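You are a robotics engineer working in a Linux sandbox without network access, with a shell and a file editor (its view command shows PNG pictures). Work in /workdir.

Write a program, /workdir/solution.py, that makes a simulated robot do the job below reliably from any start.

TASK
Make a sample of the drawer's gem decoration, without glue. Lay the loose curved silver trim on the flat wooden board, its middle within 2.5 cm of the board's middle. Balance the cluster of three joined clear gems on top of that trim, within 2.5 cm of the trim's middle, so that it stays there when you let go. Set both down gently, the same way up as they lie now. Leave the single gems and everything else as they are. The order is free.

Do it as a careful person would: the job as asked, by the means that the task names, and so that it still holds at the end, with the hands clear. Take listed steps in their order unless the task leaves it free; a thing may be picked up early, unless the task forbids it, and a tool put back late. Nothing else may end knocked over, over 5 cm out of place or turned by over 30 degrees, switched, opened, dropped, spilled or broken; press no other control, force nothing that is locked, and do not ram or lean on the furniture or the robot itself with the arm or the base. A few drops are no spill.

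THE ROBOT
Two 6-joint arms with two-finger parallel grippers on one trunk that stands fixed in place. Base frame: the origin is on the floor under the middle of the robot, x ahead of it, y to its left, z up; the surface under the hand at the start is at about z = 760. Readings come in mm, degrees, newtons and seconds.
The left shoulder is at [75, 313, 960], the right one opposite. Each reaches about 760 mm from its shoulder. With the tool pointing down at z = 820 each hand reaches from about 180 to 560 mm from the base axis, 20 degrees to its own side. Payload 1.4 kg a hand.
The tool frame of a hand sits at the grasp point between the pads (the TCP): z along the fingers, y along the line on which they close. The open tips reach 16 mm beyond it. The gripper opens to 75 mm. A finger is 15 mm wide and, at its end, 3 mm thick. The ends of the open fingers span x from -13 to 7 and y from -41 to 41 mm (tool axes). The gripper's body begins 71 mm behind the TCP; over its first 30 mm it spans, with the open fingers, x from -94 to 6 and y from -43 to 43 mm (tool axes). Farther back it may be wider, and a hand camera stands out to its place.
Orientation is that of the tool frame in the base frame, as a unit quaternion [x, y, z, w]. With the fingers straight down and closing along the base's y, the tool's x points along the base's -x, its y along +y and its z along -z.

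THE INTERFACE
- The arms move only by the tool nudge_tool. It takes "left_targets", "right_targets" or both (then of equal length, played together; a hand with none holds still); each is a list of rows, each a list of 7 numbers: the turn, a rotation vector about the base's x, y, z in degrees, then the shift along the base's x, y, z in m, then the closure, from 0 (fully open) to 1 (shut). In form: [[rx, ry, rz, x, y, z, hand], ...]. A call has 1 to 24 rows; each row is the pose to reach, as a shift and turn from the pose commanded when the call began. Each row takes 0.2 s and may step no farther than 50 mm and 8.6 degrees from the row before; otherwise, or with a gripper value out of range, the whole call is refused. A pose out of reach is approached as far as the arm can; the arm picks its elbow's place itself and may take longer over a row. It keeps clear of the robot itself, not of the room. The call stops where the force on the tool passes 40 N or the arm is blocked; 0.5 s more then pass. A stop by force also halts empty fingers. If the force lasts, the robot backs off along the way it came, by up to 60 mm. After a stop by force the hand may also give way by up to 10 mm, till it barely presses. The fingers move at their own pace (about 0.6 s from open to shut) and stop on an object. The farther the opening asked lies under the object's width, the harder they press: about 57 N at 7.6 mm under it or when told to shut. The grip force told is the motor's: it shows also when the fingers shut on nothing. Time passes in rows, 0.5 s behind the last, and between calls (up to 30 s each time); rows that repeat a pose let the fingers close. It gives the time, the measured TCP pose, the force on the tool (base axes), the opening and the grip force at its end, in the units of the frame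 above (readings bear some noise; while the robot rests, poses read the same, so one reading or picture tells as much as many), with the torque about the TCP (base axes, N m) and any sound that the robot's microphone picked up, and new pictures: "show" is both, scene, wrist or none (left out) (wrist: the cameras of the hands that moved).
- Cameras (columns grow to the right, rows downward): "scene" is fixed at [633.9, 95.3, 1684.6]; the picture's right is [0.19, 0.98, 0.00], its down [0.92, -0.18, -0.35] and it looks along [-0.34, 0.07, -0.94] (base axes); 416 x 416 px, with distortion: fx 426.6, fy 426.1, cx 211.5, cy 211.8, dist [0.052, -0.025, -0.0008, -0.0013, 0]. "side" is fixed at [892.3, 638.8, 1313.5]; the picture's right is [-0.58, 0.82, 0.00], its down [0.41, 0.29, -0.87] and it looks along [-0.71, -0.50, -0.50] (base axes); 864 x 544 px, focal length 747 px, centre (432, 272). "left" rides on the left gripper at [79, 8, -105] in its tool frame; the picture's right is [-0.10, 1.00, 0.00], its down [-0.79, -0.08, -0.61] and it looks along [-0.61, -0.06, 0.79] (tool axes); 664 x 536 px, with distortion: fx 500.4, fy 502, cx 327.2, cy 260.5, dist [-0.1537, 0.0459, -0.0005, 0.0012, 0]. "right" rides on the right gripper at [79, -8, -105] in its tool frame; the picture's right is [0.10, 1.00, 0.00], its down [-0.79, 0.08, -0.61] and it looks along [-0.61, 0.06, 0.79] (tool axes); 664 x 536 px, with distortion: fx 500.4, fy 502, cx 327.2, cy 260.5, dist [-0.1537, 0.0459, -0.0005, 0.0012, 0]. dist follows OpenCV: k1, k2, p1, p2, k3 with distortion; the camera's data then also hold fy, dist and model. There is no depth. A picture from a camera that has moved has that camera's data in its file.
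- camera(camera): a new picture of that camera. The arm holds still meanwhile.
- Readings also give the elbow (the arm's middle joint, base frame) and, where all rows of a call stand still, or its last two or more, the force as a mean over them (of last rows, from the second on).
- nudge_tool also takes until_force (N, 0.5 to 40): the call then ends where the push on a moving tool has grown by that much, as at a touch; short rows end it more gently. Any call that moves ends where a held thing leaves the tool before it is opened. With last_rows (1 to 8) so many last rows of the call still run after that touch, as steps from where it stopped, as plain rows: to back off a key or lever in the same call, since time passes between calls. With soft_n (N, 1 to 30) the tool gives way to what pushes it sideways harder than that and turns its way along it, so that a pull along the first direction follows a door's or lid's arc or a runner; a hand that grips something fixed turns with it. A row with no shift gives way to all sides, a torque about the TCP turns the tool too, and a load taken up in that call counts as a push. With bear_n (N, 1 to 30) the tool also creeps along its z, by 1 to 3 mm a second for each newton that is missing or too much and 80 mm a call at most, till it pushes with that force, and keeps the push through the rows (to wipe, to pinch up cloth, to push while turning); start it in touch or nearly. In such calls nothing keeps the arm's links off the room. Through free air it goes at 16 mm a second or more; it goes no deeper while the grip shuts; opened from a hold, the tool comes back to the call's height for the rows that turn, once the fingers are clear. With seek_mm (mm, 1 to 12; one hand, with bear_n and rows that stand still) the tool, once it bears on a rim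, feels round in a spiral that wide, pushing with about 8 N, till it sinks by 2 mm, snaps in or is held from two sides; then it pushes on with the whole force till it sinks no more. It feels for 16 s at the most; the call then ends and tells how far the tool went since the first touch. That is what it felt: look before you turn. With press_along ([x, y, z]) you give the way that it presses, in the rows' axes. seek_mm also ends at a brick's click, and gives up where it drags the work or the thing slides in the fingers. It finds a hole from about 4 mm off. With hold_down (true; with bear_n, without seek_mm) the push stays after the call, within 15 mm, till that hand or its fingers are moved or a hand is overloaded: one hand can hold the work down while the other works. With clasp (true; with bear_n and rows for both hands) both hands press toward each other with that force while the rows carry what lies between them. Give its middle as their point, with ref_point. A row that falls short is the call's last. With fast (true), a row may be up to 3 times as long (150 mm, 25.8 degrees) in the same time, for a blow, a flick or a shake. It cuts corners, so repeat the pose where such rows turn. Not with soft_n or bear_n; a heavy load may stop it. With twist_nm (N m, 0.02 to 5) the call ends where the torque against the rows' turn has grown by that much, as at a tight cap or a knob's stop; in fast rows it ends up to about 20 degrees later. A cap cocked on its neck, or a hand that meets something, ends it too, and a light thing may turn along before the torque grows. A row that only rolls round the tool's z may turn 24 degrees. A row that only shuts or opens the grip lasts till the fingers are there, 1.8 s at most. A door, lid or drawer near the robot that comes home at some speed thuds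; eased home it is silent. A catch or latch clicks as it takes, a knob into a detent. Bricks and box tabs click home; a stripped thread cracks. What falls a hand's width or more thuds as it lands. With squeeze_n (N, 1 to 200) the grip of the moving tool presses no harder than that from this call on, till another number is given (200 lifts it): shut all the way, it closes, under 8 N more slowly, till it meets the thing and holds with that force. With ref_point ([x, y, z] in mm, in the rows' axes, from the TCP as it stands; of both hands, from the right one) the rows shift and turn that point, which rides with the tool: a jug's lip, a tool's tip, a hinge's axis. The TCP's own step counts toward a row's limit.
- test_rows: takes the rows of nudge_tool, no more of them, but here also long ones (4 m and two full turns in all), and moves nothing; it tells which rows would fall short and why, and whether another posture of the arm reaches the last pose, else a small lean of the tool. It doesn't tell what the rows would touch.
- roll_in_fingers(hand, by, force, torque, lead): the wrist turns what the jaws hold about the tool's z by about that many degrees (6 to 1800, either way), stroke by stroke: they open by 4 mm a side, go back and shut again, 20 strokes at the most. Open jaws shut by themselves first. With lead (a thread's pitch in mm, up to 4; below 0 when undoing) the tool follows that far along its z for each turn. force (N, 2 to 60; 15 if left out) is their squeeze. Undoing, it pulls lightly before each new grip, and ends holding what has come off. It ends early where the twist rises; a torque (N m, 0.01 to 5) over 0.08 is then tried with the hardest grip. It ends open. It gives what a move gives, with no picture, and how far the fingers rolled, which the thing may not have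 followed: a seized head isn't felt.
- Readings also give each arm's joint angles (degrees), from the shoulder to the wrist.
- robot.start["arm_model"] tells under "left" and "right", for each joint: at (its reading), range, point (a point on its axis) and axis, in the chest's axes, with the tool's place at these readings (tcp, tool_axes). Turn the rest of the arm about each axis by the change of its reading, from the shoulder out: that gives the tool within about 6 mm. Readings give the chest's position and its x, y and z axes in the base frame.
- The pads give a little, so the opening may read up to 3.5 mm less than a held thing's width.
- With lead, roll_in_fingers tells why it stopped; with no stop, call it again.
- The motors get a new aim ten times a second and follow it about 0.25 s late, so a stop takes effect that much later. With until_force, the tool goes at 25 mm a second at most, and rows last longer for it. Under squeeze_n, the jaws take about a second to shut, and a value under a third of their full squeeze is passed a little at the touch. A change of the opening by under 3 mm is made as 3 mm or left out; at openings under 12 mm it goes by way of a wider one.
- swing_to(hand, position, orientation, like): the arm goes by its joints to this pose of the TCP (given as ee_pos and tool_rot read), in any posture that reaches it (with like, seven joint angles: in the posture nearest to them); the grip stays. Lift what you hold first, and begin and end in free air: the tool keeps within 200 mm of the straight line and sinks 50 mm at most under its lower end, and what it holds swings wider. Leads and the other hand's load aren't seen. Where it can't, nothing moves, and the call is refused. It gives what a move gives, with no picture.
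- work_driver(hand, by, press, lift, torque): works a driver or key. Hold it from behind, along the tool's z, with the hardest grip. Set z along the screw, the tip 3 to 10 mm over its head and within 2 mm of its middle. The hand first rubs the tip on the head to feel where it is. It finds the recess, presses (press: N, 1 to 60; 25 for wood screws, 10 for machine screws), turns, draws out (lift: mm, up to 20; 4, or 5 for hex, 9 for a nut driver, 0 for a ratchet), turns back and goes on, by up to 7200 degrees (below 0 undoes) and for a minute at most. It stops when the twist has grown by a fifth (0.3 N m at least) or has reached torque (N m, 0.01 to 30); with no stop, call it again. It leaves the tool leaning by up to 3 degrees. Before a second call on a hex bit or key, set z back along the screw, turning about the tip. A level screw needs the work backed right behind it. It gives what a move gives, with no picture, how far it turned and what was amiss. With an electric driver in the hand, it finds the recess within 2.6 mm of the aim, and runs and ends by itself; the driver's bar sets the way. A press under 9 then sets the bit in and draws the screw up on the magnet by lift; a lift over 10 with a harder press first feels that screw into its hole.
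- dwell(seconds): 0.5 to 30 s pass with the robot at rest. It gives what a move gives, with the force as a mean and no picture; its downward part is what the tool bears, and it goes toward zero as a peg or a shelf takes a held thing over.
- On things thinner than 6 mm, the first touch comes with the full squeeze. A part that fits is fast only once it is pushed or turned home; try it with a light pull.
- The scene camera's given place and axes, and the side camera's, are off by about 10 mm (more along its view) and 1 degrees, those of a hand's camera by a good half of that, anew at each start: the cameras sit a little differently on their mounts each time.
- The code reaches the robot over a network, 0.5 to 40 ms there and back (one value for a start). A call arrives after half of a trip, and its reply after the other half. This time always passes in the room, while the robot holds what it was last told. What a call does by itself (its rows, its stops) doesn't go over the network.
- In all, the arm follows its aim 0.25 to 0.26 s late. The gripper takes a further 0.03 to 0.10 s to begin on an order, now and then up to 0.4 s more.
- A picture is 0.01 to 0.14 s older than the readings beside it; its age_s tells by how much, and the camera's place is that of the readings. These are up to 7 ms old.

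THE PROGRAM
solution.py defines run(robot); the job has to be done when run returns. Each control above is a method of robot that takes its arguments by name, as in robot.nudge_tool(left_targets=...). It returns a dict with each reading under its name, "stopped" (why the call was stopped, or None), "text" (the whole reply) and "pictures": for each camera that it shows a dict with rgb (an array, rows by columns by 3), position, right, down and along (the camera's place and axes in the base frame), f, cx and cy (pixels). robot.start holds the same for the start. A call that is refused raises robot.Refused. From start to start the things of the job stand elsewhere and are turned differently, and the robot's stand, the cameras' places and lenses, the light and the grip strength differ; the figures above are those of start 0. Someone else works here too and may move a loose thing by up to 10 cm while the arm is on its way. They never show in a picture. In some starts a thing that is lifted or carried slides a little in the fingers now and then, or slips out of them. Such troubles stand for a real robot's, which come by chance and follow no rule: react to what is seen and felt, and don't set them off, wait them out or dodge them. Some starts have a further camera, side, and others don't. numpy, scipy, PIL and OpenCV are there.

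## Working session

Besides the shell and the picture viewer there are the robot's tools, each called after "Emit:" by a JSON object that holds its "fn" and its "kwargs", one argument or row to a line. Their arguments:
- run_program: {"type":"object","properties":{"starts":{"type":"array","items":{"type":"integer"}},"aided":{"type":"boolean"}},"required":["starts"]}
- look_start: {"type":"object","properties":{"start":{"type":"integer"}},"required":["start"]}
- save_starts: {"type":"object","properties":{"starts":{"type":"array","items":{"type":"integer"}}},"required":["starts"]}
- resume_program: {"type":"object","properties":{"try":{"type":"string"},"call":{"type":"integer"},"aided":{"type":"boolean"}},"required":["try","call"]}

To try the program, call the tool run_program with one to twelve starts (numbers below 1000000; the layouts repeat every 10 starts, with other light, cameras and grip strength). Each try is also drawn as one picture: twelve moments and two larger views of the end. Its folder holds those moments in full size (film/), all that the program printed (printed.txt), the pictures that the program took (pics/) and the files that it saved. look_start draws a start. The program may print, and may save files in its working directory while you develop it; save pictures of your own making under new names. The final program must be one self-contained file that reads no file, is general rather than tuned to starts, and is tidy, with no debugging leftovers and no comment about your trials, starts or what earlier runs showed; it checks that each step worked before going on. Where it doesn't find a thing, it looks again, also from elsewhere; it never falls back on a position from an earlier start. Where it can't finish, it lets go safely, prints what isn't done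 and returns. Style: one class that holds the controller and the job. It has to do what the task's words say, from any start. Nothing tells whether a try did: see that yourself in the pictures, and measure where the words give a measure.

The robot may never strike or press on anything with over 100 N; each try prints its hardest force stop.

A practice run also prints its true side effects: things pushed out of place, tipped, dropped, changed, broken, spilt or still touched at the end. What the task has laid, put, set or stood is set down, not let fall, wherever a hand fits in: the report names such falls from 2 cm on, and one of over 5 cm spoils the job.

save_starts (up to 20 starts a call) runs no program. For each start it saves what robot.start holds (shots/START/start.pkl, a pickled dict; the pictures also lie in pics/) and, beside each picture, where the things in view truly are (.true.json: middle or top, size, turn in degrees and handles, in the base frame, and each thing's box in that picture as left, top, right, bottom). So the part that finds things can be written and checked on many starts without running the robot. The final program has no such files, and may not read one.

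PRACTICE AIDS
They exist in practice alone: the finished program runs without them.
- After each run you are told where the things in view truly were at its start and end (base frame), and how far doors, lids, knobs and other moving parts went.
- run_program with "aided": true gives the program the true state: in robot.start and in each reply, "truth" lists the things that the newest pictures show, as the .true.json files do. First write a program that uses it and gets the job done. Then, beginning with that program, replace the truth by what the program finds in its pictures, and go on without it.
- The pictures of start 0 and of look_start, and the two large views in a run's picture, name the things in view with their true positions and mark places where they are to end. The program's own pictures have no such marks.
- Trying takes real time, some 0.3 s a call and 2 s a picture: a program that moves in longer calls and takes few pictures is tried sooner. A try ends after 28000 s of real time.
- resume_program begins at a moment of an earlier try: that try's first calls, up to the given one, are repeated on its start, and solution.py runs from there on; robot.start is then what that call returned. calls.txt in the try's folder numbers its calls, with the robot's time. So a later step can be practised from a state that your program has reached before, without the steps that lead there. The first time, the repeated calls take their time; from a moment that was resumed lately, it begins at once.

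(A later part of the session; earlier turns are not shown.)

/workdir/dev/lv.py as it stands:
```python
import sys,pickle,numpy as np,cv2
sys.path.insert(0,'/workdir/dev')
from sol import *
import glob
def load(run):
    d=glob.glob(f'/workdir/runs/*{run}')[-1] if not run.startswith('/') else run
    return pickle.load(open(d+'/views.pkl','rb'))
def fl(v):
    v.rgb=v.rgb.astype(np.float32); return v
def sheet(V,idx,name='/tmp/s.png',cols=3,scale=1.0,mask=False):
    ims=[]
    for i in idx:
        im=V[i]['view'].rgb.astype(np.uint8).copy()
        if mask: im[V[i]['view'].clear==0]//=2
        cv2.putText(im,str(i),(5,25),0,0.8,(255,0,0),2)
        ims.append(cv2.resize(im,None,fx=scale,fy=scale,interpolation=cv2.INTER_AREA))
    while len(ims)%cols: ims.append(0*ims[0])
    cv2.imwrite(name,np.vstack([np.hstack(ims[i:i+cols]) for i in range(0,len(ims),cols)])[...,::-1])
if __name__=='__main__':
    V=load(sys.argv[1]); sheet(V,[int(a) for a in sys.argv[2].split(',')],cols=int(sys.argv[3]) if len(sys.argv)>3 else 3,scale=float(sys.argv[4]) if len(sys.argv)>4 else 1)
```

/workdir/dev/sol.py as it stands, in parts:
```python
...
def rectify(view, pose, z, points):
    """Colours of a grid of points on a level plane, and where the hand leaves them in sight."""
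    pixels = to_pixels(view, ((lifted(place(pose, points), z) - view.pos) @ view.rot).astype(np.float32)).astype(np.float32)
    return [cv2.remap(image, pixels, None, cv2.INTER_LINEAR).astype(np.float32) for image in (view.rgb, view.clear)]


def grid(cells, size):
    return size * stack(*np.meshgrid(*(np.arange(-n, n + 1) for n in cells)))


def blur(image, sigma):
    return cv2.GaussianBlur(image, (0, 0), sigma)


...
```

View /tmp/s.png

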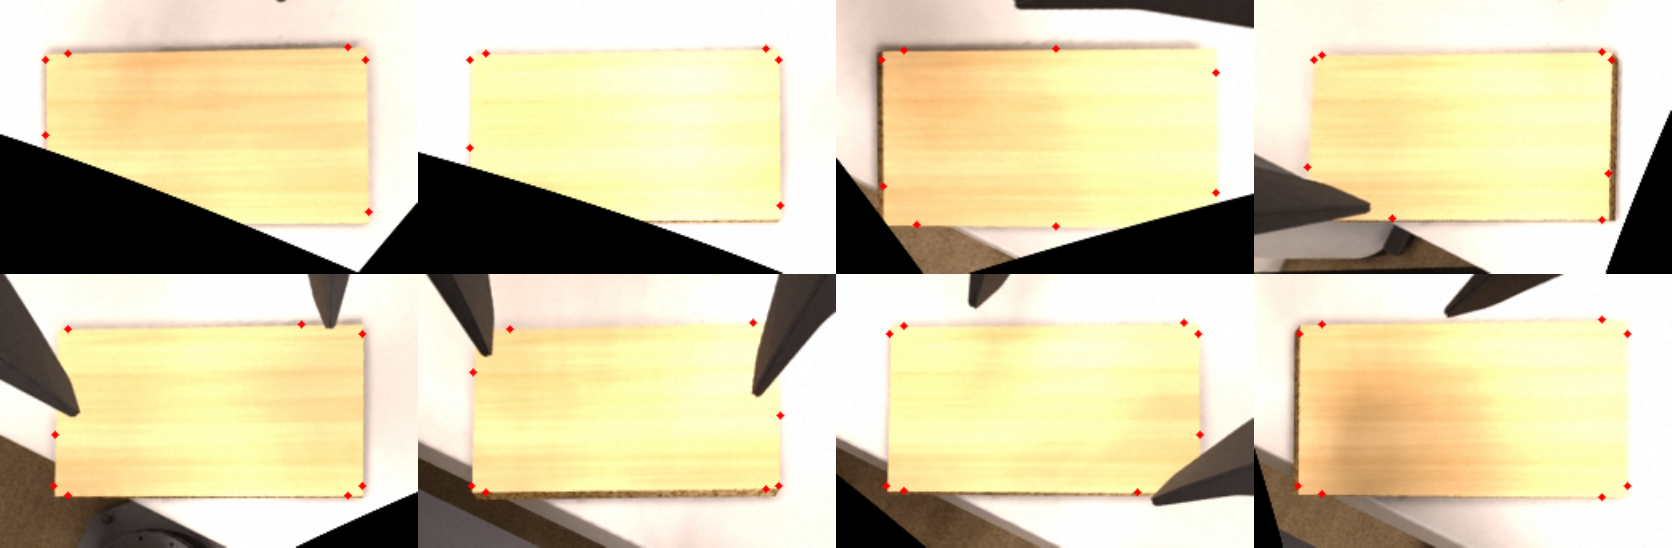

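```bash
cd /workdir && grep -v 'match\|learn' runs/010_start35/trace.txt | awk '/PLAN cluster/{n++} n>=2' | cut -c1-185 | head -100
```

```text
PLAN cluster right grasp=[0.  3.5 0. ] lean=10.0 spot=None [2.0s]
  c78 t=236.2 r rows=22 d=[-16.5 -79.5 -28.4] st=[354.1 -33.  860.3  46.4  11.7   0.7] w=74.9 g=0.0 F=[4.0, 2.8, 0.5] q3=89.3 
  c79 t=241.6 r rows=23 d=[-22.8 -72.2 -21.4] st=[ 328.2 -107.8  841.2  -41.2   10.1   -0.8] w=74.9 g=0.0 F=[0.7, 1.2, -0.3] q3=108.8 
 moved goal=[ 328.9 -108.3  839.3  -41.4   10.     0. ] off=[-0.7  0.5  1.9  0.2  0.1 -0.8] 
  c80 t=243.0 r rows=1 d=[0. 0. 0.] st=[ 328.2 -107.8  841.3  -41.2   10.1   -0.8] w=74.9 g=0.2 F=[-0.4, 0.3, -0.7] q3=108.8 
LOOK 21 
 locate cluster True pose=[ 370.6 -140.4  -41.4] floor=760.0 err=[-1.5  1.9  0.6] z=763.0 tilt=0 [1.5s]
  c81 t=246.6 r rows=6 d=[ 44.  -29.5 -53.5] st=[ 372.7 -138.9  792.3  -42.1   10.4    0.1] w=56.1 g=0.1 F=[-2.9, -1.5, 1.3] q3=108.6 
 moved goal=[ 372.9 -137.8  788.   -41.4   10.     0. ] off=[-0.2 -1.1  4.3 -0.8  0.4  0.1] 
  c82 t=247.9 r rows=1 d=[0. 0. 0.] st=[ 372.8 -138.9  792.3  -42.1   10.4    0.1] w=56.1 g=0.0 F=[-2.5, -0.9, 0.3] q3=108.6 
LOOK 22 
 locate cluster True pose=[ 370.8 -140.3  -41.3] floor=760.0 err=[-1.3  2.   0.7] z=763.0 tilt=0 [1.5s]
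  c83 t=251.1 r rows=4 d=[  0.3   1.5 -22.4] st=[ 377.6 -136.1  772.1  -41.6   10.4    0.6] w=56.1 g=0.1 F=[0.1, 0.3, 1.4] q3=109.1 
  c84 t=252.5 r rows=3 d=[-4.3 -1.5 -2.1] st=[ 373.4 -137.6  768.9  -41.2   10.2    0.2] w=56.1 g=0.1 F=[0.9, 0.6, 0.9] q3=109.9 
 moved goal=[ 373.1 -137.7  769.8  -41.3   10.     0. ] off=[ 0.3  0.  -0.9  0.2  0.2  0.2] 
  c85 t=253.9 r rows=3 d=[-0.3 -0.  -2.5] st=[ 370.6 -138.9  765.1  -41.3    9.5   -0.4] w=56.1 g=0.1 F=[-2.5, -0.1, 0.4] q3=109.9 
  c86 t=254.9 r rows=1 d=[ 0.   0.  -2.5] st=[ 370.5 -139.   763.   -41.4    9.5   -0.5] w=56.1 g=0.1 F=[-2.4, -0.6, 1.1] q3=109.9 
  c87 t=255.8 r rows=1 d=[ 0.   0.  -2.5] st=[ 370.5 -138.9  762.9  -41.3    9.4   -0.5] w=55.8 g=0.1 F=[-1.7, -0.3, 2.7] q3=109.9 
  c88 t=256.8 r rows=1 d=[ 0.   0.  -2.5] st=[ 370.5 -138.9  762.8  -41.3    9.4   -0.5] w=55.8 g=0.1 F=[-2.3, -1.0, 3.8] q3=109.9 
  c89 t=257.8 r rows=1 d=[ 0.   0.  -2.5] st=[ 370.5 -138.9  762.7  -41.3    9.4   -0.5] w=55.8 g=0.0 F=[-1.8, -0.6, 6.2] q3=109.9 
  c90 t=258.7 r rows=1 d=[0. 0. 3.] st=[ 370.5 -138.8  762.8  -41.3    9.4   -0.5] w=55.8 g=0.0 F=[-2.2, -1.5, 3.9] q3=109.9 
 touched goal=[ 373.1 -137.7  762.8  -41.3   10.     0. ] off=[-2.6 -1.2 -0.   0.  -0.6 -0.5] 
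  c91 t=261.9 r rows=1 d=[0. 0. 0.] st=[ 373.  -137.6  763.3  -41.1    9.5    0.1] w=33.7 g=16.7 F=[0.2, 0.4, 5.4] q3=110.0 
PICKED True w=33.7 [3.8s]
  !! send RuntimeError('stopped in row 5 (right hand): the held thing left the tool; the commanded pose is now the measured one')
  !! put RuntimeError('stopped in row 5 (right hand): the held thing left the tool; the commanded pose is now the measured one')
  c92 t=265.8 r rows=1 d=[0. 0. 0.] st=[ 365.8 -140.1  773.2  -40.7    8.9   -1.4] w=56.1 g=0.1 F=[-0.2, 0.2, -0.1] q3=109.5 
  c93 t=267.8 r rows=6 d=[ 0.3 -0.3 61.6] st=[ 362.8 -141.5  829.   -40.6    8.5   -2.1] w=56.1 g=0.1 F=[-0.1, -0.7, -0.8] q3=104.5 
  c94 t=269.3 r rows=3 d=[ 0. -0.  6.] st=[ 362.5 -141.4  834.9  -40.6    8.4   -2.2] w=56.1 g=0.0 F=[-0.8, -0.3, -1.8] q3=103.8 
  c95 t=274.6 r rows=20 d=[-46.1 -30.3  39.7] st=[ 320.4 -172.   875.1   26.4   -0.3    0.8] w=74.9 g=0.0 F=[0.3, 0.0, -2.8] q3=103.8 
 moved goal=[ 318.2 -171.   873.4   27.4    0.     0. ] off=[ 2.2 -1.   1.8 -1.  -0.3  0.8] 
  c96 t=275.9 r rows=1 d=[0. 0. 0.] st=[ 320.5 -172.2  875.1   26.5   -0.2    0.7] w=74.9 g=0.0 F=[0.3, 0.9, -1.4] q3=103.8 
LOOK 23 
 locate board False pose=[282.1 131.1  78.1] floor=760.0 err=[-0.9  0.1  0.1] z=764.0 tilt=0 
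 locate trim False pose=[ 282.4  136.4 -102.9] floor=769.0 err=[-0.7 -0.2  0.1] z=781.0 tilt=0 [3.4s]
 locate cluster True pose=[ 369.8 -138.6  -46.7] floor=760.0 err=[-1.6  2.6  1.3] z=763.0 tilt=0 [1.1s]
PLAN cluster right grasp=[0.  3.5 0. ] lean=10.0 spot=None [1.5s]
  c97 t=286.2 r rows=13 d=[  8.7  33.9 -18.7] st=[ 330.  -135.6  861.4   -9.3    5.1    0.8] w=74.9 g=0.0 F=[2.5, 1.0, 0.5] q3=106.9 
  c98 t=289.8 r rows=14 d=[  3.5  32.8 -22.3] st=[ 331.2 -103.   841.3  -46.5   10.1    0.2] w=74.9 g=0.0 F=[-1.8, -2.6, 0.1] q3=108.4 
 moved goal=[ 332.2 -102.7  839.3  -46.7   10.     0. ] off=[-0.9 -0.3  2.   0.2  0.1  0.2] 
  c99 t=291.2 r rows=1 d=[0. 0. 0.] st=[ 331.2 -103.   841.3  -46.5   10.1    0.2] w=74.9 g=0.1 F=[-1.5, -1.8, 0.6] q3=108.4 
LOOK 24 
 locate cluster True pose=[ 370.3 -138.   -46.7] floor=760.0 err=[-1.1  3.2  1.3] z=763.0 tilt=0 [1.4s]
  c100 t=294.6 r rows=6 d=[ 40.7 -31.8 -53.7] st=[ 373.3 -134.5  790.3  -47.3   10.4    0.1] w=57.1 g=0.1 F=[-1.8, 0.5, 0.6] q3=108.0 
 moved goal=[ 372.8 -135.6  788.   -46.7   10.     0. ] off=[ 0.5  1.1  2.3 -0.5  0.4  0.1] 
  c101 t=296.0 r rows=1 d=[0. 0. 0.] st=[ 373.3 -134.6  790.3  -47.3   10.4    0.1] w=57.1 g=0.0 F=[-1.9, 0.5, 0.9] q3=108.0 
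LOOK 25 
 locate cluster True pose=[ 370.2 -138.4  -46.8] floor=760.0 err=[-1.2  2.8  1.2] z=763.0 tilt=0 [1.5s]
  c102 t=298.9 r rows=3 d=[ -0.5  -1.5 -20.2] st=[ 375.4 -135.7  770.2  -46.8   10.3    0. ] w=57.1 g=0.2 F=[0.2, 1.9, 1.8] q3=108.8 
  c103 t=300.3 r rows=3 d=[-2.6 -0.3 -0.4] st=[ 371.7 -136.8  767.9  -46.7   10.1   -0.4] w=57.1 g=0.0 F=[1.6, 1.0, 1.5] q3=109.5 
 moved goal=[ 372.7 -136.   769.8  -46.8   10.     0. ] off=[-1.  -0.9 -2.   0.1  0.1 -0.4] 
  c104 t=301.7 r rows=3 d=[ 1.   0.8 -2.5] st=[ 372.8 -136.   766.9  -46.5   10.     0. ] w=57.1 g=0.0 F=[-0.9, -0.6, 0.6] q3=109.7 
  c105 t=303.1 r rows=3 d=[-0.   0.  -2.5] st=[ 373.4 -135.6  765.3  -46.6   10.     0. ] w=57.1 g=0.1 F=[-0.1, 1.0, 1.7] q3=109.7 
  c106 t=304.1 r rows=1 d=[ 0.   0.  -2.5] st=[ 373.4 -135.6  762.6  -46.6   10.     0. ] w=57.1 g=0.0 F=[-0.8, 0.6, 2.0] q3=109.8 
  c107 t=305.0 r rows=1 d=[ 0.   0.  -2.5] st=[ 373.3 -135.4  762.4  -46.6   10.     0. ] w=56.8 g=0.0 F=[-3.4, -1.3, 3.5] q3=109.8 
  c108 t=306.0 r rows=1 d=[ 0.   0.  -2.5] st=[ 373.4 -135.4  762.4  -46.6   10.     0. ] w=56.8 g=0.0 F=[-1.0, 0.5, 6.0] q3=109.8 
  c109 t=306.9 r rows=1 d=[ 0.   0.  -2.5] st=[ 373.4 -135.4  762.3  -46.6   10.     0. ] w=56.8 g=0.0 F=[-0.8, -1.3, 7.3] q3=109.8 
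  c110 t=307.9 r rows=1 d=[0. 0. 3.] st=[ 373.4 -135.4  762.4  -46.6   10.     0. ] w=56.8 g=0.1 F=[-0.9, 0.0, 5.7] q3=109.8 
 touched goal=[ 372.7 -136.   762.8  -46.8   10.     0. ] off=[ 0.7  0.5 -0.4  0.2  0.   0. ] 
  c111 t=311.2 r rows=1 d=[0. 0. 0.] st=[ 373.2 -135.4  762.7  -46.6    9.7    0.3] w=34.0 g=16.4 F=[-2.8, -0.8, 6.1] q3=109.8 
PICKED True w=34.0 [3.6s]
  !! send RuntimeError('stopped in row 5 (right hand): the held thing left the tool; the commanded pose is now the measured one')
  !! put RuntimeError('stopped in row 5 (right hand): the held thing left the tool; the commanded pose is now the measured one')
  c112 t=315.6 r rows=1 d=[0. 0. 0.] st=[ 367.3 -137.6  771.6  -46.4    9.1   -1.1] w=56.4 g=0.0 F=[0.0, 0.1, 0.5] q3=109.4 
  c113 t=317.7 r rows=6 d=[ 0.3 -0.3 63.3] st=[ 364.5 -139.1  829.   -46.3    8.9   -1.9] w=56.4 g=0.1 F=[0.0, 0.2, -1.7] q3=104.2 
  c114 t=319.1 r rows=3 d=[ 0.  -0.   5.9] st=[ 364.7 -139.1  835.   -46.3    8.9   -1.9] w=56.4 g=0.3 F=[-0.4, -0.1, -2.7] q3=103.5 
  c115 t=324.6 r rows=21 d=[-47.1 -30.3  39.7] st=[ 321.4 -170.1  874.8   27.    -0.5    0.7] w=74.9 g=0.1 F=[1.5, 0.8, -1.9] q3=103.1 
 moved goal=[ 319.5 -168.9  873.4   27.7    0.     0. ] off=[ 1.9 -1.2  1.5 -0.7 -0.5  0.7] 
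  c116 t=325.9 r rows=1 d=[0. 0. 0.] st=[ 321.5 -170.1  874.8   27.    -0.5    0.7] w=74.9 g=0.0 F=[1.4, 0.6, -1.5] q3=103.1 
LOOK 26 
 locate board False pose=[282.  131.1  78.1] floor=760.0 err=[-1.   0.1  0.1] z=764.0 tilt=0 
 locate trim False pose=[ 282.3  136.4 -102.9] floor=769.0 err=[-0.9 -0.2  0.1] z=781.0 tilt=0 [3.8s]
 locate cluster True pose=[ 371.1 -136.9  -55.6] floor=760.0 err=[-1.7  1.2  0.4] z=763.0 tilt=0 [1.1s]
PLAN cluster left grasp=[  3.   -1.8 240. ] lean=0.0 spot=None [1.2s]
  c117 t=335.9 r rows=11 d=[-38.8  39.7  90.1] st=[ 280.3 -128.1  966.6    0.8   -0.1    0.3] w=74.9 g=0.1 F=[-1.0, -0.5, -2.4] q3=92.2 
 moved goal=[ 280. -130.  965.    0.    0.    0.] off=[ 0.3  1.9  1.6  0.8 -0.1  0.3] 
  c118 t=339.5 r rows=14 d=[  20.8 -163.2   -1.2] st=[ 305.3 -291.9  967.8    0.1    0.4    0.4] w=74.9 g=0.1 F=[3.2, 1.2, 2.5] q3=98.5 
  c119 t=343.3 r rows=15 d=[ -75.9 -124.3   -1.7] st=[ 231.3 -420.1  965.7   -0.4    0.5    0.1] w=74.9 g=0.1 F=[2.4, 0.1, 1.0] q3=108.4 
 moved goal=[ 230. -420.  965.    0.    0.    0.] off=[ 1.3 -0.1  0.7 -0.4  0.5  0.1] 
  c120 t=347.1 l rows=15 d=[  70.  -136.9   -1.8] st=[304.5 292.7 964.9   0.1   0.1  -0.1] w=74.9 g=0.0 F=[-3.1, 0.7, -2.0] q3=103.2 
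  c121 t=351.1 l rows=16 d=[ -27.  -171.4    1.4] st=[281.3 131.2 965.1  -0.1   0.4  -0.1] w=74.9 g=0.2 F=[-2.5, 2.8, -2.5] q3=96.9 
 moved goal=[280. 130. 965.   0.   0.   0.] off=[ 1.3  1.2  0.1 -0.1  0.4 -0.1] 
  c122 t=356.3 l rows=21 d=[  66.3 -128.7  -56.9] st=[354.5   6.4 911.3 -87.   -4.7   0.3] w=74.9 g=0.0 F=[-4.1, 5.7, -2.0] q3=55.8 
  c123 t=361.5 l rows=22 d=[  35.8 -144.5  -53. ] st=[ 395.5 -137.1  850.3 -175.7  -10.4   -0.3] w=74.9 g=0.0 F=[-2.9, 5.6, -0.8] q3=42.6 
 moved goal=[ 395.2 -138.1  851.6  184.4  -10.     0. ] off=[   0.3    1.    -1.3 -360.1   -0.4   -0.3] 
  c124 t=362.9 l rows=1 d=[0. 0. 0.] st=[ 395.5 -137.1  850.3 -175.7  -10.4   -0.3] w=74.9 g=0.1 F=[-2.6, 4.2, 0.6] q3=42.6 
LOOK 27 
 locate cluster True pose=[ 371.6 -138.9  -56.7] floor=760.0 err=[-1.2 -0.8 -0.7] z=763.0 tilt=0 [1.4s]
  c125 t=366.4 l rows=6 d=[-23.1  -7.5 -62. ] st=[ 372.4 -146.4  794.7 -177.4   -0.8    0.8] w=56.1 g=0.1 F=[-0.9, 0.9, 1.2] q3=44.3 
  c126 t=367.8 l rows=3 d=[-0.4  3.8 -7. ] st=[ 369.9 -141.9  783.7 -176.9    0.2   -0.6] w=56.1 g=0.1 F=[-4.8, 7.5, -1.1] q3=43.8 
 moved goal=[ 371.8 -142.4  788.   183.3    0.     0. ] off=[  -2.     0.5   -4.3 -360.2    0.2   -0.6] 
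  c127 t=369.1 l rows=1 d=[0. 0. 0.] st=[ 370.  -141.9  783.7 -176.9    0.2   -0.6] w=56.1 g=0.1 F=[-4.0, 5.9, -0.2] q3=43.8 
LOOK 28 
 locate cluster True pose=[ 372.  -138.8  -56.8] floor=760.0 err=[-0.8 -0.7 -0.8] z=763.0 tilt=0 [1.4s]
  c128 t=372.0 l rows=3 d=[  3.4   0.3 -15.5] st=[ 371.8 -142.9  770.3 -176.7   -0.    -0.1] w=56.1 g=0.1 F=[-1.5, 1.7, 1.9] q3=45.6 
 moved goal=[ 372.2 -142.3  769.   183.2    0.     0. ] off=[  -0.4   -0.6    1.3 -359.9   -0.    -0.1] 
  c129 t=373.4 l rows=3 d=[ 0.4  0.6 -2.5] st=[ 373.9 -143.2  768.9 -176.7   -0.1    0.2] w=56.1 g=0.1 F=[3.7, -7.4, 1.5] q3=45.7 
  c130 t=374.8 l rows=3 d=[-1.8  0.9 -2.6] st=[ 372.8 -141.4  763.6 -176.6    0.1   -0. ] w=55.8 g=0.0 F=[3.1, -7.2, 0.8] q3=47.2 
  c131 t=375.8 l rows=1 d=[ 0.   0.  -2.5] st=[ 372.7 -141.4  763.3 -176.6    0.1   -0. ] w=56.1 g=0.0 F=[1.3, -4.3, 2.2] q3=47.1 
  c132 t=376.7 l rows=1 d=[ 0.   0.  -2.5] st=[ 372.7 -141.5  763.1 -176.6    0.1   -0. ] w=55.8 g=0.1 F=[2.7, -5.2, 3.0] q3=47.1 
```

```bash
cd /workdir && for n in 009_start30 010_start3{2,4,5,6,7,8,9}; do echo == $n; grep 'PICKED\|PLAN\|touched\|inhand\|!! send' runs/$n/trace.txt | awk '/PLAN/{p=$0;next} /PICKED/{print p} {print}' | sed 's/goal=.*off=/off=/; s/ stance.*//; s/\[[0-9.]*s\]//' | cut -c1-110; done
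```

```text
== 009_start30
PLAN trim left grasp=[0. 0. 0.] lean=5.0 spot=None 
PICKED True w=27.6 
 inhand grasp=[-6.1  1.6  2. ] truth=(array([350.8,  72.2,  75. ]), 798.0, 1)
 touched off=[ 0.  -0.9 -0.7 -0.1 -0.1 -0.2] 
 touched off=[  -1.6    1.7   -0.3 -359.9    0.5   -0.2] 
PLAN cluster left grasp=[  3.   -1.8 240. ] lean=0.0 spot=None 
PICKED True w=35.6 
 inhand grasp=[  3.1  -1.1 242. ] truth=(array([369.6,  -0.9, 352. ]), 811.0, 1)
 inhand grasp=[  3.1  -1.1 242. ] truth=(array([346.9,  65.2,  18. ]), 813.0, 1)
 touched off=[   0.2   -0.    -1.1 -720.2   -0.1   -0.1] 
== 010_start32
PLAN trim left grasp=[-18.    1.1  -7.1] lean=30.0 spot=None 
PICKED True w=26.3 
 inhand grasp=[-17.7   1.1  -7.1] truth=(array([400.1, 158.1,  -7. ]), 795.0, 0)
 touched off=[ 1.2 -0.5 -1.1  0.2  0.2  0.1] 
 touched off=[  -0.3   -0.6    0.1 -360.1   -0.1    0.1] 
PLAN cluster left grasp=[  3.   -1.8 240. ] lean=0.0 spot=None 
PICKED True w=35.6 
 inhand grasp=[  2.   -3.8 240. ] truth=(array([420.7, 105.9, 185. ]), 811.0, 0)
 inhand grasp=[  2.   -3.8 240. ] truth=(array([401.5, 158.5, 238. ]), 812.0, 1)
 touched off=[   1.9   -1.1   -0.5 -360.1    0.2   -0.1] 
== 010_start34
PLAN trim left grasp=[-18.    1.1  -7.1] lean=25.0 spot=None 
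PICKED False w=74.9 
PLAN trim left grasp=[0. 0. 0.] lean=25.0 spot=None 
PICKED True w=27.4 
 inhand grasp=[-0.1  0.   0. ] truth=(array([493. , 224.1,   8. ]), 800.0, 1)
 touched off=[-1.   0.2 -1.8 -0.1 -0.4 -0. ] 
 touched off=[   1.5    0.4   -1.2 -359.8    0.2    0.3] 
PLAN cluster right grasp=[ -3.   -1.7 300. ] lean=0.0 spot=[440.  -30.   29.1] 
PICKED True w=35.5 
 touched off=[   0.7   -0.1    0.2 -360.2    0.     0.1] 
 touched off=[-0.3 -0.6 -2.   0.   0.   0. ] 
PLAN cluster left grasp=[  0.    3.5 180. ] lean=0.0 spot=None 
PICKED True w=35.8 
 inhand grasp=[ -1.5   2.5 180. ] truth=(array([491.6, 175.6,  33. ]), 809.0, 1)
 inhand grasp=[ -1.5   2.5 180. ] truth=(array([489.6, 221.8,  65. ]), 810.0, 0)
 touched off=[   0.4    0.4    0.8 -360.     0.1    0. ] 
== 010_start35
PLAN trim left grasp=[0. 0. 0.] lean=0.0 spot=None 
PICKED False w=66.0 
PLAN trim left grasp=[0. 0. 0.] lean=15.0 spot=None 
PICKED True w=27.4 
 inhand grasp=[-4.6  2.2  2. ] truth=(array([280.2, 136.7, 256. ]), 799.0, 3)
 touched off=[   1.2   -1.7   -1.9 -359.8    0.4    0.1] 
 touched off=[-2.6 -1.2 -0.   0.  -0.6 -0.5] 
PLAN cluster right grasp=[0.  3.5 0. ] lean=10.0 spot=None 
PICKED True w=33.7 
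  !! send RuntimeError('stopped in row 5 (right hand): the held thing left the tool; the commanded pose is now
 touched off=[ 0.7  0.5 -0.4  0.2  0.   0. ] 
PLAN cluster right grasp=[0.  3.5 0. ] lean=10.0 spot=None 
PICKED True w=34.0 
  !! send RuntimeError('stopped in row 5 (right hand): the held thing left the tool; the commanded pose is now
 touched off=[   0.5    1.     1.  -359.9    0.1   -0. ] 
PLAN cluster left grasp=[  3.   -1.8 240. ] lean=0.0 spot=None 
PICKED True w=35.6 
 inhand grasp=[  4.   -1.2 240. ] truth=(array([334.8,  41.9, 230. ]), 814.0, 2)
 inhand grasp=[  4.   -1.2 240. ] truth=(array([285.2, 136.6, 258. ]), 815.0, 1)
 touched off=[   0.    -0.6   -2.1 -360.1    0.2   -0. ] 
== 010_start36
PLAN trim right grasp=[0. 0. 0.] lean=20.0 spot=None 
PICKED True w=27.4 
 inhand grasp=[-3.1 -0.5 -1. ] truth=(array([390.8, 120.8, 105. ]), 795.0, 0)
 touched off=[-0.7  0.6  0.8  0.   0.2 -0.1] 
 touched off=[   0.     0.1   -1.9 -359.9    0.1   -0. ] 
PLAN cluster right grasp=[ -3.   -1.7 300. ] lean=0.0 spot=None 
PICKED True w=35.7 
 inhand grasp=[ -1.4  -3.8 302. ] truth=(array([417. ,  23.1, 360. ]), 808.0, 1)
 inhand grasp=[ -1.4  -3.8 302. ] truth=(array([389.9, 120.1, 358. ]), 806.0, 1)
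 touched off=[   1.5    1.4    7.1 -719.8   -0.2    0.5] 
== 010_start37
PLAN trim left grasp=[0. 0. 0.] lean=0.0 spot=None 
PICKED True w=27.5 
 inhand grasp=[2.1 0.8 6. ] truth=(array([288. , 106.6, 265. ]), 800.0, 1)
 touched off=[  -0.3    0.4    0.3 -359.9   -0.3   -0. ] 
 touched off=[-0.1 -0.3 -1.3  0.   0.1 -0. ] 
PLAN cluster left grasp=[0.  3.5 0. ] lean=0.0 spot=None 
PICKED True w=35.6 
 inhand grasp=[0.  3.5 0. ] truth=(array([276.3,  -6.1, 175. ]), 810.0, 1)
 inhand grasp=[0.  3.5 0. ] truth=(array([285.4, 100.5, 150. ]), 814.0, 2)
 touched off=[ 0.8 -0.9 -0.3  0.3  0.   0.3] 
== 010_start38
PLAN trim right grasp=[0. 0. 0.] lean=20.0 spot=None 
PICKED False w=75.0 
PLAN trim right grasp=[0. 0. 0.] lean=15.0 spot=None 
PICKED True w=27.4 
 inhand grasp=[-6.3  0.   0. ] truth=(array([373. , 128.8,  88. ]), 797.0, 1)
 touched off=[-1.5 -1.6 -1.2 -0.1 -0.4  0.2] 
 touched off=[   0.7   -0.6   -0.5 -360.1   -0.     0. ] 
PLAN cluster right grasp=[  3.   -1.8 420. ] lean=0.0 spot=None 
PICKED True w=35.7 
 inhand grasp=[  3.5  -0.2 420. ] truth=(array([375. ,  22.3,  21. ]), 809.0, 1)
 inhand grasp=[  3.5  -0.2 420. ] truth=(array([370.8, 126.1, 356. ]), 813.0, 1)
 touched off=[   0.3    0.7   -0.4 -720.2   -0.2    0.2] 
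== 010_start39
PLAN trim left grasp=[0. 0. 0.] lean=10.0 spot=None 
PICKED True w=27.4 
 inhand grasp=[-4.5  1.6  3. ] truth=(array([328.2,  73.5, 258. ]), 798.0, 1)
 touched off=[  -0.4    1.1   -1.6 -359.7   -0.3   -0.5] 
 touched off=[ 0.2  0.7 -0.3  0.1 -0.   0. ] 
PLAN cluster right grasp=[0.  3.5 0. ] lean=5.0 spot=None 
PICKED True w=35.5 
 inhand grasp=[-0.5  3.   0. ] truth=(array([382.7,  29.2, 309. ]), 806.0, 3)
 inhand grasp=[-0.5  3.   0. ] truth=(array([331.2,  78.7, 321. ]), 808.0, 2)
 touched off=[-0.7  0.3 -1.   0.1 -0.1  0.1] 
```

```bash
cd /workdir && grep -v 'match\|learn' runs/010_start36/trace.txt | awk '/PICKED/{n++} n>=2' | cut -c1-175 | head -32
```

```text
PICKED True w=35.7 [3.8s]
  c69 t=185.4 r rows=4 d=[ 0.1 -0.3 23. ] st=[ 413.2 -109.2  766.2  -55.    -0.1   -1.5] w=35.7 g=16.4 F=[2.1, 0.5, -2.7] q3=92.4 
  c70 t=187.7 r rows=4 d=[ 0.1 -0.2 16.9] st=[ 416.7 -107.7  786.8  -55.1    0.2   -0.8] w=35.7 g=15.9 F=[7.3, 1.2, -2.7] q3=90.9 
  c71 t=190.7 r rows=11 d=[  1.8 107.4  -1.8] st=[421.3  -1.3 789.6 -56.9   0.3   0.2] w=35.7 g=16.1 F=[-4.4, -3.3, 1.2] q3=71.7 
  c72 t=192.1 r rows=3 d=[-2.5  0.3 -6.6] st=[418.2   0.  784.5 -57.7   0.3  -0.4] w=35.7 g=16.1 F=[-3.1, -2.5, 0.9] q3=71.7 
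 moved goal=[418.8  -1.1 783.  -57.3   0.1  -0.4] off=[-0.6  1.2  1.5 -0.4  0.1 -0. ] 
  c73 t=194.3 r rows=5 d=[-2.6 21.9 24. ] st=[414.7  20.9 806.  -57.7  -0.   -0.6] w=35.7 g=16.4 F=[-3.6, -3.8, -1.2] q3=64.9 
 moved goal=[415.5  22.2 808.  -57.8   0.1  -0.3] off=[-0.8 -1.3 -2.   0.  -0.1 -0.3] 
  c74 t=195.7 r rows=1 d=[0. 0. 0.] st=[415.6  21.5 806.1 -57.7  -0.1  -0.4] w=35.7 g=16.2 F=[-2.4, -2.6, -0.5] q3=64.9 
LOOK 14 
 inhand grasp=[ -1.4  -3.8 302. ] truth=(array([417. ,  23.1, 360. ]), 808.0, 1) stance=[415.6  21.5 806.1 -57.7  -0.1  -0.4] 
  c75 t=199.0 r rows=10 d=[-28.1  98.4   4.5] st=[387.4 118.1 804.9 -59.7  -0.   -0.3] w=35.7 g=16.2 F=[2.7, 1.2, 0.0] q3=36.3 
 moved goal=[388.  119.6 808.  660.3   0.    0. ] off=[  -0.6   -1.5   -3.2 -720.    -0.    -0.3] 
  c76 t=200.3 r rows=1 d=[0. 0. 0.] st=[387.3 118.1 804.9 -59.7  -0.   -0.3] w=35.7 g=15.8 F=[2.0, 2.0, -0.8] q3=36.3 
LOOK 15 
 inhand grasp=[ -1.4  -3.8 302. ] truth=(array([389.9, 120.1, 358. ]), 806.0, 1) stance=[387.3 118.1 804.9 -59.7  -0.   -0.3] 
 locate trim True pose=[391.7 121.7 105.3] floor=769.0 err=[ 2.  -0.1  0.3] z=781.0 tilt=0 [3.6s]
  c77 t=206.3 r rows=3 d=[ 1.5  0.  -5. ] st=[390.3 119.6 805.  -57.9  -0.    0.1] w=35.7 g=16.2 F=[-8.3, -7.6, 0.1] q3=33.0 
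  c78 t=207.7 r rows=3 d=[-0.9 -1.8 -5. ] st=[387.3 118.2 795.7 -57.5   0.1  -0.3] w=35.7 g=16.7 F=[6.8, 7.7, -0.7] q3=35.8 
  c79 t=209.0 r rows=3 d=[ 2.1 -0.7  4.3] st=[388.6 117.5 794.9 -57.7   0.1  -0.2] w=35.7 g=16.4 F=[3.5, 3.8, 0.1] q3=36.6 
  c80 t=210.4 r rows=3 d=[0.8 0.  5.1] st=[390.1 117.6 802.9 -57.8   0.    0. ] w=35.7 g=15.7 F=[4.0, 3.6, -0.5] q3=34.9 
 moved goal=[389.4 117.7 800.  662.3   0.    0. ] off=[   0.7   -0.     2.9 -720.1    0.     0. ] 
  c81 t=211.8 r rows=3 d=[-0.7  0.1 -2.5] st=[388.5 117.3 797.6 -57.8  -0.1  -0.2] w=35.7 g=15.9 F=[2.3, 2.4, -1.0] q3=36.5 
  c82 t=213.2 r rows=3 d=[ 0.8  0.5 -2.5] st=[388.2 116.9 795.3 -57.5  -0.   -0.1] w=35.7 g=15.9 F=[-3.2, -3.0, -1.2] q3=36.9 
  c83 t=214.7 r rows=1 d=[ 0.   0.  -2.5] st=[388.7 117.5 797.3 -57.5  -0.    0.1] w=35.7 g=16.5 F=[-1.8, -1.9, 0.6] q3=37.1 
  c84 t=216.0 r rows=3 d=[ 0.7  0.3 -2.5] st=[390.5 119.5 798.8 -57.5  -0.2   0.5] w=35.7 g=16.5 F=[-5.0, -6.1, 0.1] q3=36.3 
  c85 t=217.0 r rows=1 d=[0. 0. 3.] st=[390.9 119.1 800.1 -57.5  -0.2   0.5] w=35.7 g=16.2 F=[-4.4, -5.1, 0.2] q3=36.0 
 touched goal=[389.4 117.7 793.  662.3   0.    0. ] off=[   1.5    1.4    7.1 -719.8   -0.2    0.5] 
  c86 t=219.3 r rows=1 d=[0. 0. 0.] st=[390.6 119.5 799.9 -57.4  -0.1   0.6] w=55.5 g=0.0 F=[-0.2, 2.0, 1.0] q3=36.2 
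  c87 t=221.3 r rows=6 d=[ 0.3 -0.7 35.3] st=[391.2 119.9 838.1 -57.5  -0.2   0.9] w=55.5 g=0.0 F=[-4.1, -4.8, -0.2] q3=24.1 
PUT [5.5s]
  c88 t=223.3 r rows=15 d=[-9.  -9.1  0.6] st=[389.5 118.1 837.  -52.3   0.3   1. ] w=74.5 g=0.0 F=[-3.2, -2.3, 0.2] q3=19.5 REACH 
```

```bash
cd /workdir && cat > dev/a5.py <<'E'
# touch-down traces: z minus final z, per step, with the force reading
import re,glob,sys,numpy as np
for f in sorted(sum([glob.glob(f'/workdir/runs/{p}*/trace.txt') for p in sys.argv[1:]],[])):
    L=[l for l in open(f)]
    for i,l in enumerate(L):
        if l.startswith(' touched'):
            g=float(re.search(r'goal=\[(.*?)\]',l).group(1).split()[2])
            j=i-1;out=[]
            while L[j].startswith('  c'): j-=1
            for k in [j-1]+list(range(j+1,i)):
                st=[float(x) for x in re.search(r'st=\[(.*?)\]',L[k]).group(1).split()]
                F=eval(re.search(r'F=(\[.*?\])',L[k]).group(1))
                out.append(f'{st[2]-g:.1f}({F[2]:.0f})')
            print(f[14:25],L[k].split()[2],f'{g:.0f}',re.search(r'q3=(\d+)',L[k]).group(1),' '.join(out))
E
python dev/a5.py 009 010_start3[2-9]
```

```text
009_start30 l 775 109 6.5(1) 3.1(1) 2.0(1) 0.4(2) 0.1(3) -0.6(5) -0.8(7) -0.9(8) -0.7(7)
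009_start30 l 762 49 9.3(1) 0.0(0) -0.2(0) -0.4(3) -0.5(4) -0.3(2)
009_start30 l 795 97 10.8(-0) 10.6(1) 7.4(1) 6.0(1) 5.1(1) 1.7(1) -0.7(0) -0.8(3) -1.1(3) -1.2(6) -1.1(4)
010_start32 l 778 133 7.2(2) 5.4(1) 4.1(2) 2.1(2) -0.7(3) -1.0(4) -1.1(8) -1.2(10) -1.1(7)
010_start32 l 762 66 7.4(1) 5.5(1) 1.7(0) 0.3(2) 0.1(3) 0.0(4) -0.2(7) 0.1(5)
010_start32 l 795 87 8.3(0) 5.2(1) 0.9(0) 0.3(0) -0.4(1) -0.6(2) -0.6(4) -0.6(4)
010_start34 l 776 106 10.7(1) 6.4(2) 2.9(0) 0.5(2) -1.1(1) -1.6(3) -1.8(4) -2.1(4) -1.9(3)
010_start34 r 762 63 3.7(1) 3.4(1) 2.2(2) 0.2(2) -1.0(2) -1.2(4) -1.3(5) -1.4(5) -1.2(4)
010_start34 r 761 66 10.9(1) 9.1(1) 7.1(1) 6.0(2) 3.2(1) 2.5(2) 0.1(2) -0.2(3) -0.4(4) -0.1(4) 0.2(3)
010_start34 l 762 66 4.7(1) 1.3(2) -0.7(0) -1.9(1) -1.8(3) -2.0(4) -2.2(4) -2.0(3)
010_start34 l 793 65 9.8(-1) 9.8(1) 6.8(1) 5.5(2) 2.9(2) 1.4(2) 0.9(2) 0.8(4) 0.7(4) 0.8(4)
010_start35 l 778 136 5.7(2) 4.4(1) 2.3(2) 1.8(4) -0.1(5) -1.4(6) -1.7(9) -1.9(11) -2.1(15) -1.9(12)
010_start35 r 763 109 6.1(1) 2.3(0) 0.2(1) 0.1(3) 0.0(4) -0.1(6) 0.0(4)
010_start35 r 763 109 5.1(2) 4.1(1) 2.5(2) -0.2(2) -0.4(4) -0.4(6) -0.5(7) -0.4(6)
010_start35 l 762 47 8.3(2) 6.9(2) 1.6(1) 1.3(2) 1.1(3) 0.9(4) 1.0(2)
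010_start35 l 796 126 5.9(2) 4.4(2) 2.0(3) 0.1(1) -1.4(3) -1.6(6) -1.8(7) -2.4(10) -2.1(7)
010_start36 r 778 47 3.7(1) 1.5(1) 1.0(3) 0.8(4) 0.7(5) 0.8(3)
010_start36 r 762 92 7.6(1) 6.2(1) 3.4(2) 1.6(2) -1.6(1) -1.8(3) -1.9(5) -2.0(5) -1.9(4)
010_start36 r 793 36 9.9(-0) 4.6(-1) 2.3(-1) 4.3(1) 5.8(0) 7.1(0)
010_start37 l 778 116 6.3(2) 3.1(2) 1.0(1) 0.8(4) 0.6(4) 0.2(6) 0.3(3)
010_start37 l 762 82 5.4(-1) 5.3(0) 4.6(0) 2.3(2) -1.1(1) -1.2(3) -1.3(2) -1.5(5) -1.3(3)
010_start37 l 794 116 6.2(0) 3.7(1) 1.6(0) 0.3(2) -0.1(4) -0.1(5) -0.5(8) -0.4(6)
010_start38 r 776 50 7.4(-2) 11.2(-0) 7.3(-2) 8.6(-1) 8.7(0) 7.6(0) 7.1(1) -0.4(2) -0.7(1) -0.9(2) -1.0(2) -1.1(0)
010_start38 r 762 122 6.0(2) 3.6(2) 1.4(2) -0.3(2) -0.3(4) -0.6(5) -0.7(7) -0.5(5)
010_start38 r 794 52 3.9(0) 1.4(1) 0.4(1) -0.3(2) -0.4(4) -0.5(4) -0.4(4)
010_start39 l 780 113 9.9(1) 6.1(1) 2.6(1) 1.6(1) -0.7(2) -0.8(3) -1.6(5) -1.9(7) -1.6(5)
010_start39 r 762 63 6.1(2) 4.2(0) 0.1(1) -0.1(2) -0.3(3) -0.4(4) -0.3(3)
010_start39 r 795 57 8.1(1) 7.9(0) 5.7(0) 1.6(-0) -0.1(0) -0.8(2) -1.0(2) -1.1(3) -1.0(3)
```

```bash
cd /workdir && ls runs/010_start36 runs/010_start36/film; du -sh runs/010_start36 runs; df -h . | tail -1; tail -3 runs/010_start36/calls.txt | cut -c1-300; cat runs/010_start36/printed.txt; ls runs/010_start36/pics | tail -4
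```

```text
runs/010_start36:
calls.txt
film
film.png
pics
printed.txt
solution.py
trace.txt
views.pkl

runs/010_start36/film:
00_0s.png
01_28s.png
02_49s.png
03_60s.png
04_81s.png
05_101s.png
06_125s.png
07_149s.png
08_176s.png
09_196s.png
10_233s.png
11_276s.png
43M	runs/010_start36
1.3G	runs
/dev/vda        252G  3.2G   78G   4% /
99 266.6 s nudge_tool
100 268.0 s nudge_tool
101 275.7 s nudge_tool
With the trim: the board is not where it was seen; looking again.
Done: the trim lies on the board.
Done: the cluster lies on the trim.
127_right.json
127_right.png
130_right.json
130_right.png
```

```bash
cd /workdir && cat > dev/a6.py <<'E'
from lv import *
np.set_printoptions(precision=2,suppress=True,linewidth=200)
def glitter(rgb,clear,size,s1=0.6,s2=2.2):
    grey = np.log(rgb.mean(2) + 20)
    dy, dx = np.gradient(blur(grey, s1 / size), size)
    xx, xy, yy = (blur(p, s2 / size) for p in (dx * dx, dx * dy, dy * dy))
    weak=xx+yy-np.hypot(xx-yy,2*xy)
    return weak/(xx+yy+max(6 * float(np.percentile((xx + yy)[clear > 0], 30)), 1.5e-4))
def glitter2(rgb,clear,size,s1=0.6,s2=2.2):
    grey = np.log(rgb.mean(2) + 20)
    dy, dx = np.gradient(blur(grey, s1 / size), size)
    xx, xy, yy = (blur(p, 0.8 / size) for p in (dx * dx, dx * dy, dy * dy))
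    sc=xx+yy+max(6 * float(np.percentile((xx + yy)[clear > 0], 30)), 1.5e-4)
    a,b,c=[blur(p/sc,s2/size) for p in (xx+yy,xx-yy,2*xy)]
    return a-np.hypot(b,c)
P=[]
for n in (32,34,35,36,37,38,39,31):
    V=load(f'start{n}')
    neg=[i for i,e in enumerate(V) if e['floors'].get('trim')==769 and not e['held']][:2]
    for i in [neg[1],len(V)-4,len(V)-2]:
        e=V[i]; v=fl(e['view']); size=0.6
        pose=V[-1]['state'][63:66]
        rgb,clear=rectify(v,pose,793,grid((125,55),size))
        g=glitter(rgb,clear,size); g2=glitter2(rgb,clear,size)
        P.append(np.hstack([rgb,np.dstack([g2*255]*3)*clear[...,None]]))
cv2.imwrite('/tmp/s.png',np.vstack([np.hstack(P[i:i+3]) for i in range(0,len(P),3)])[...,::-1].astype('u1'))
E
cd dev; python a6.py
```

```text
(no output)
```

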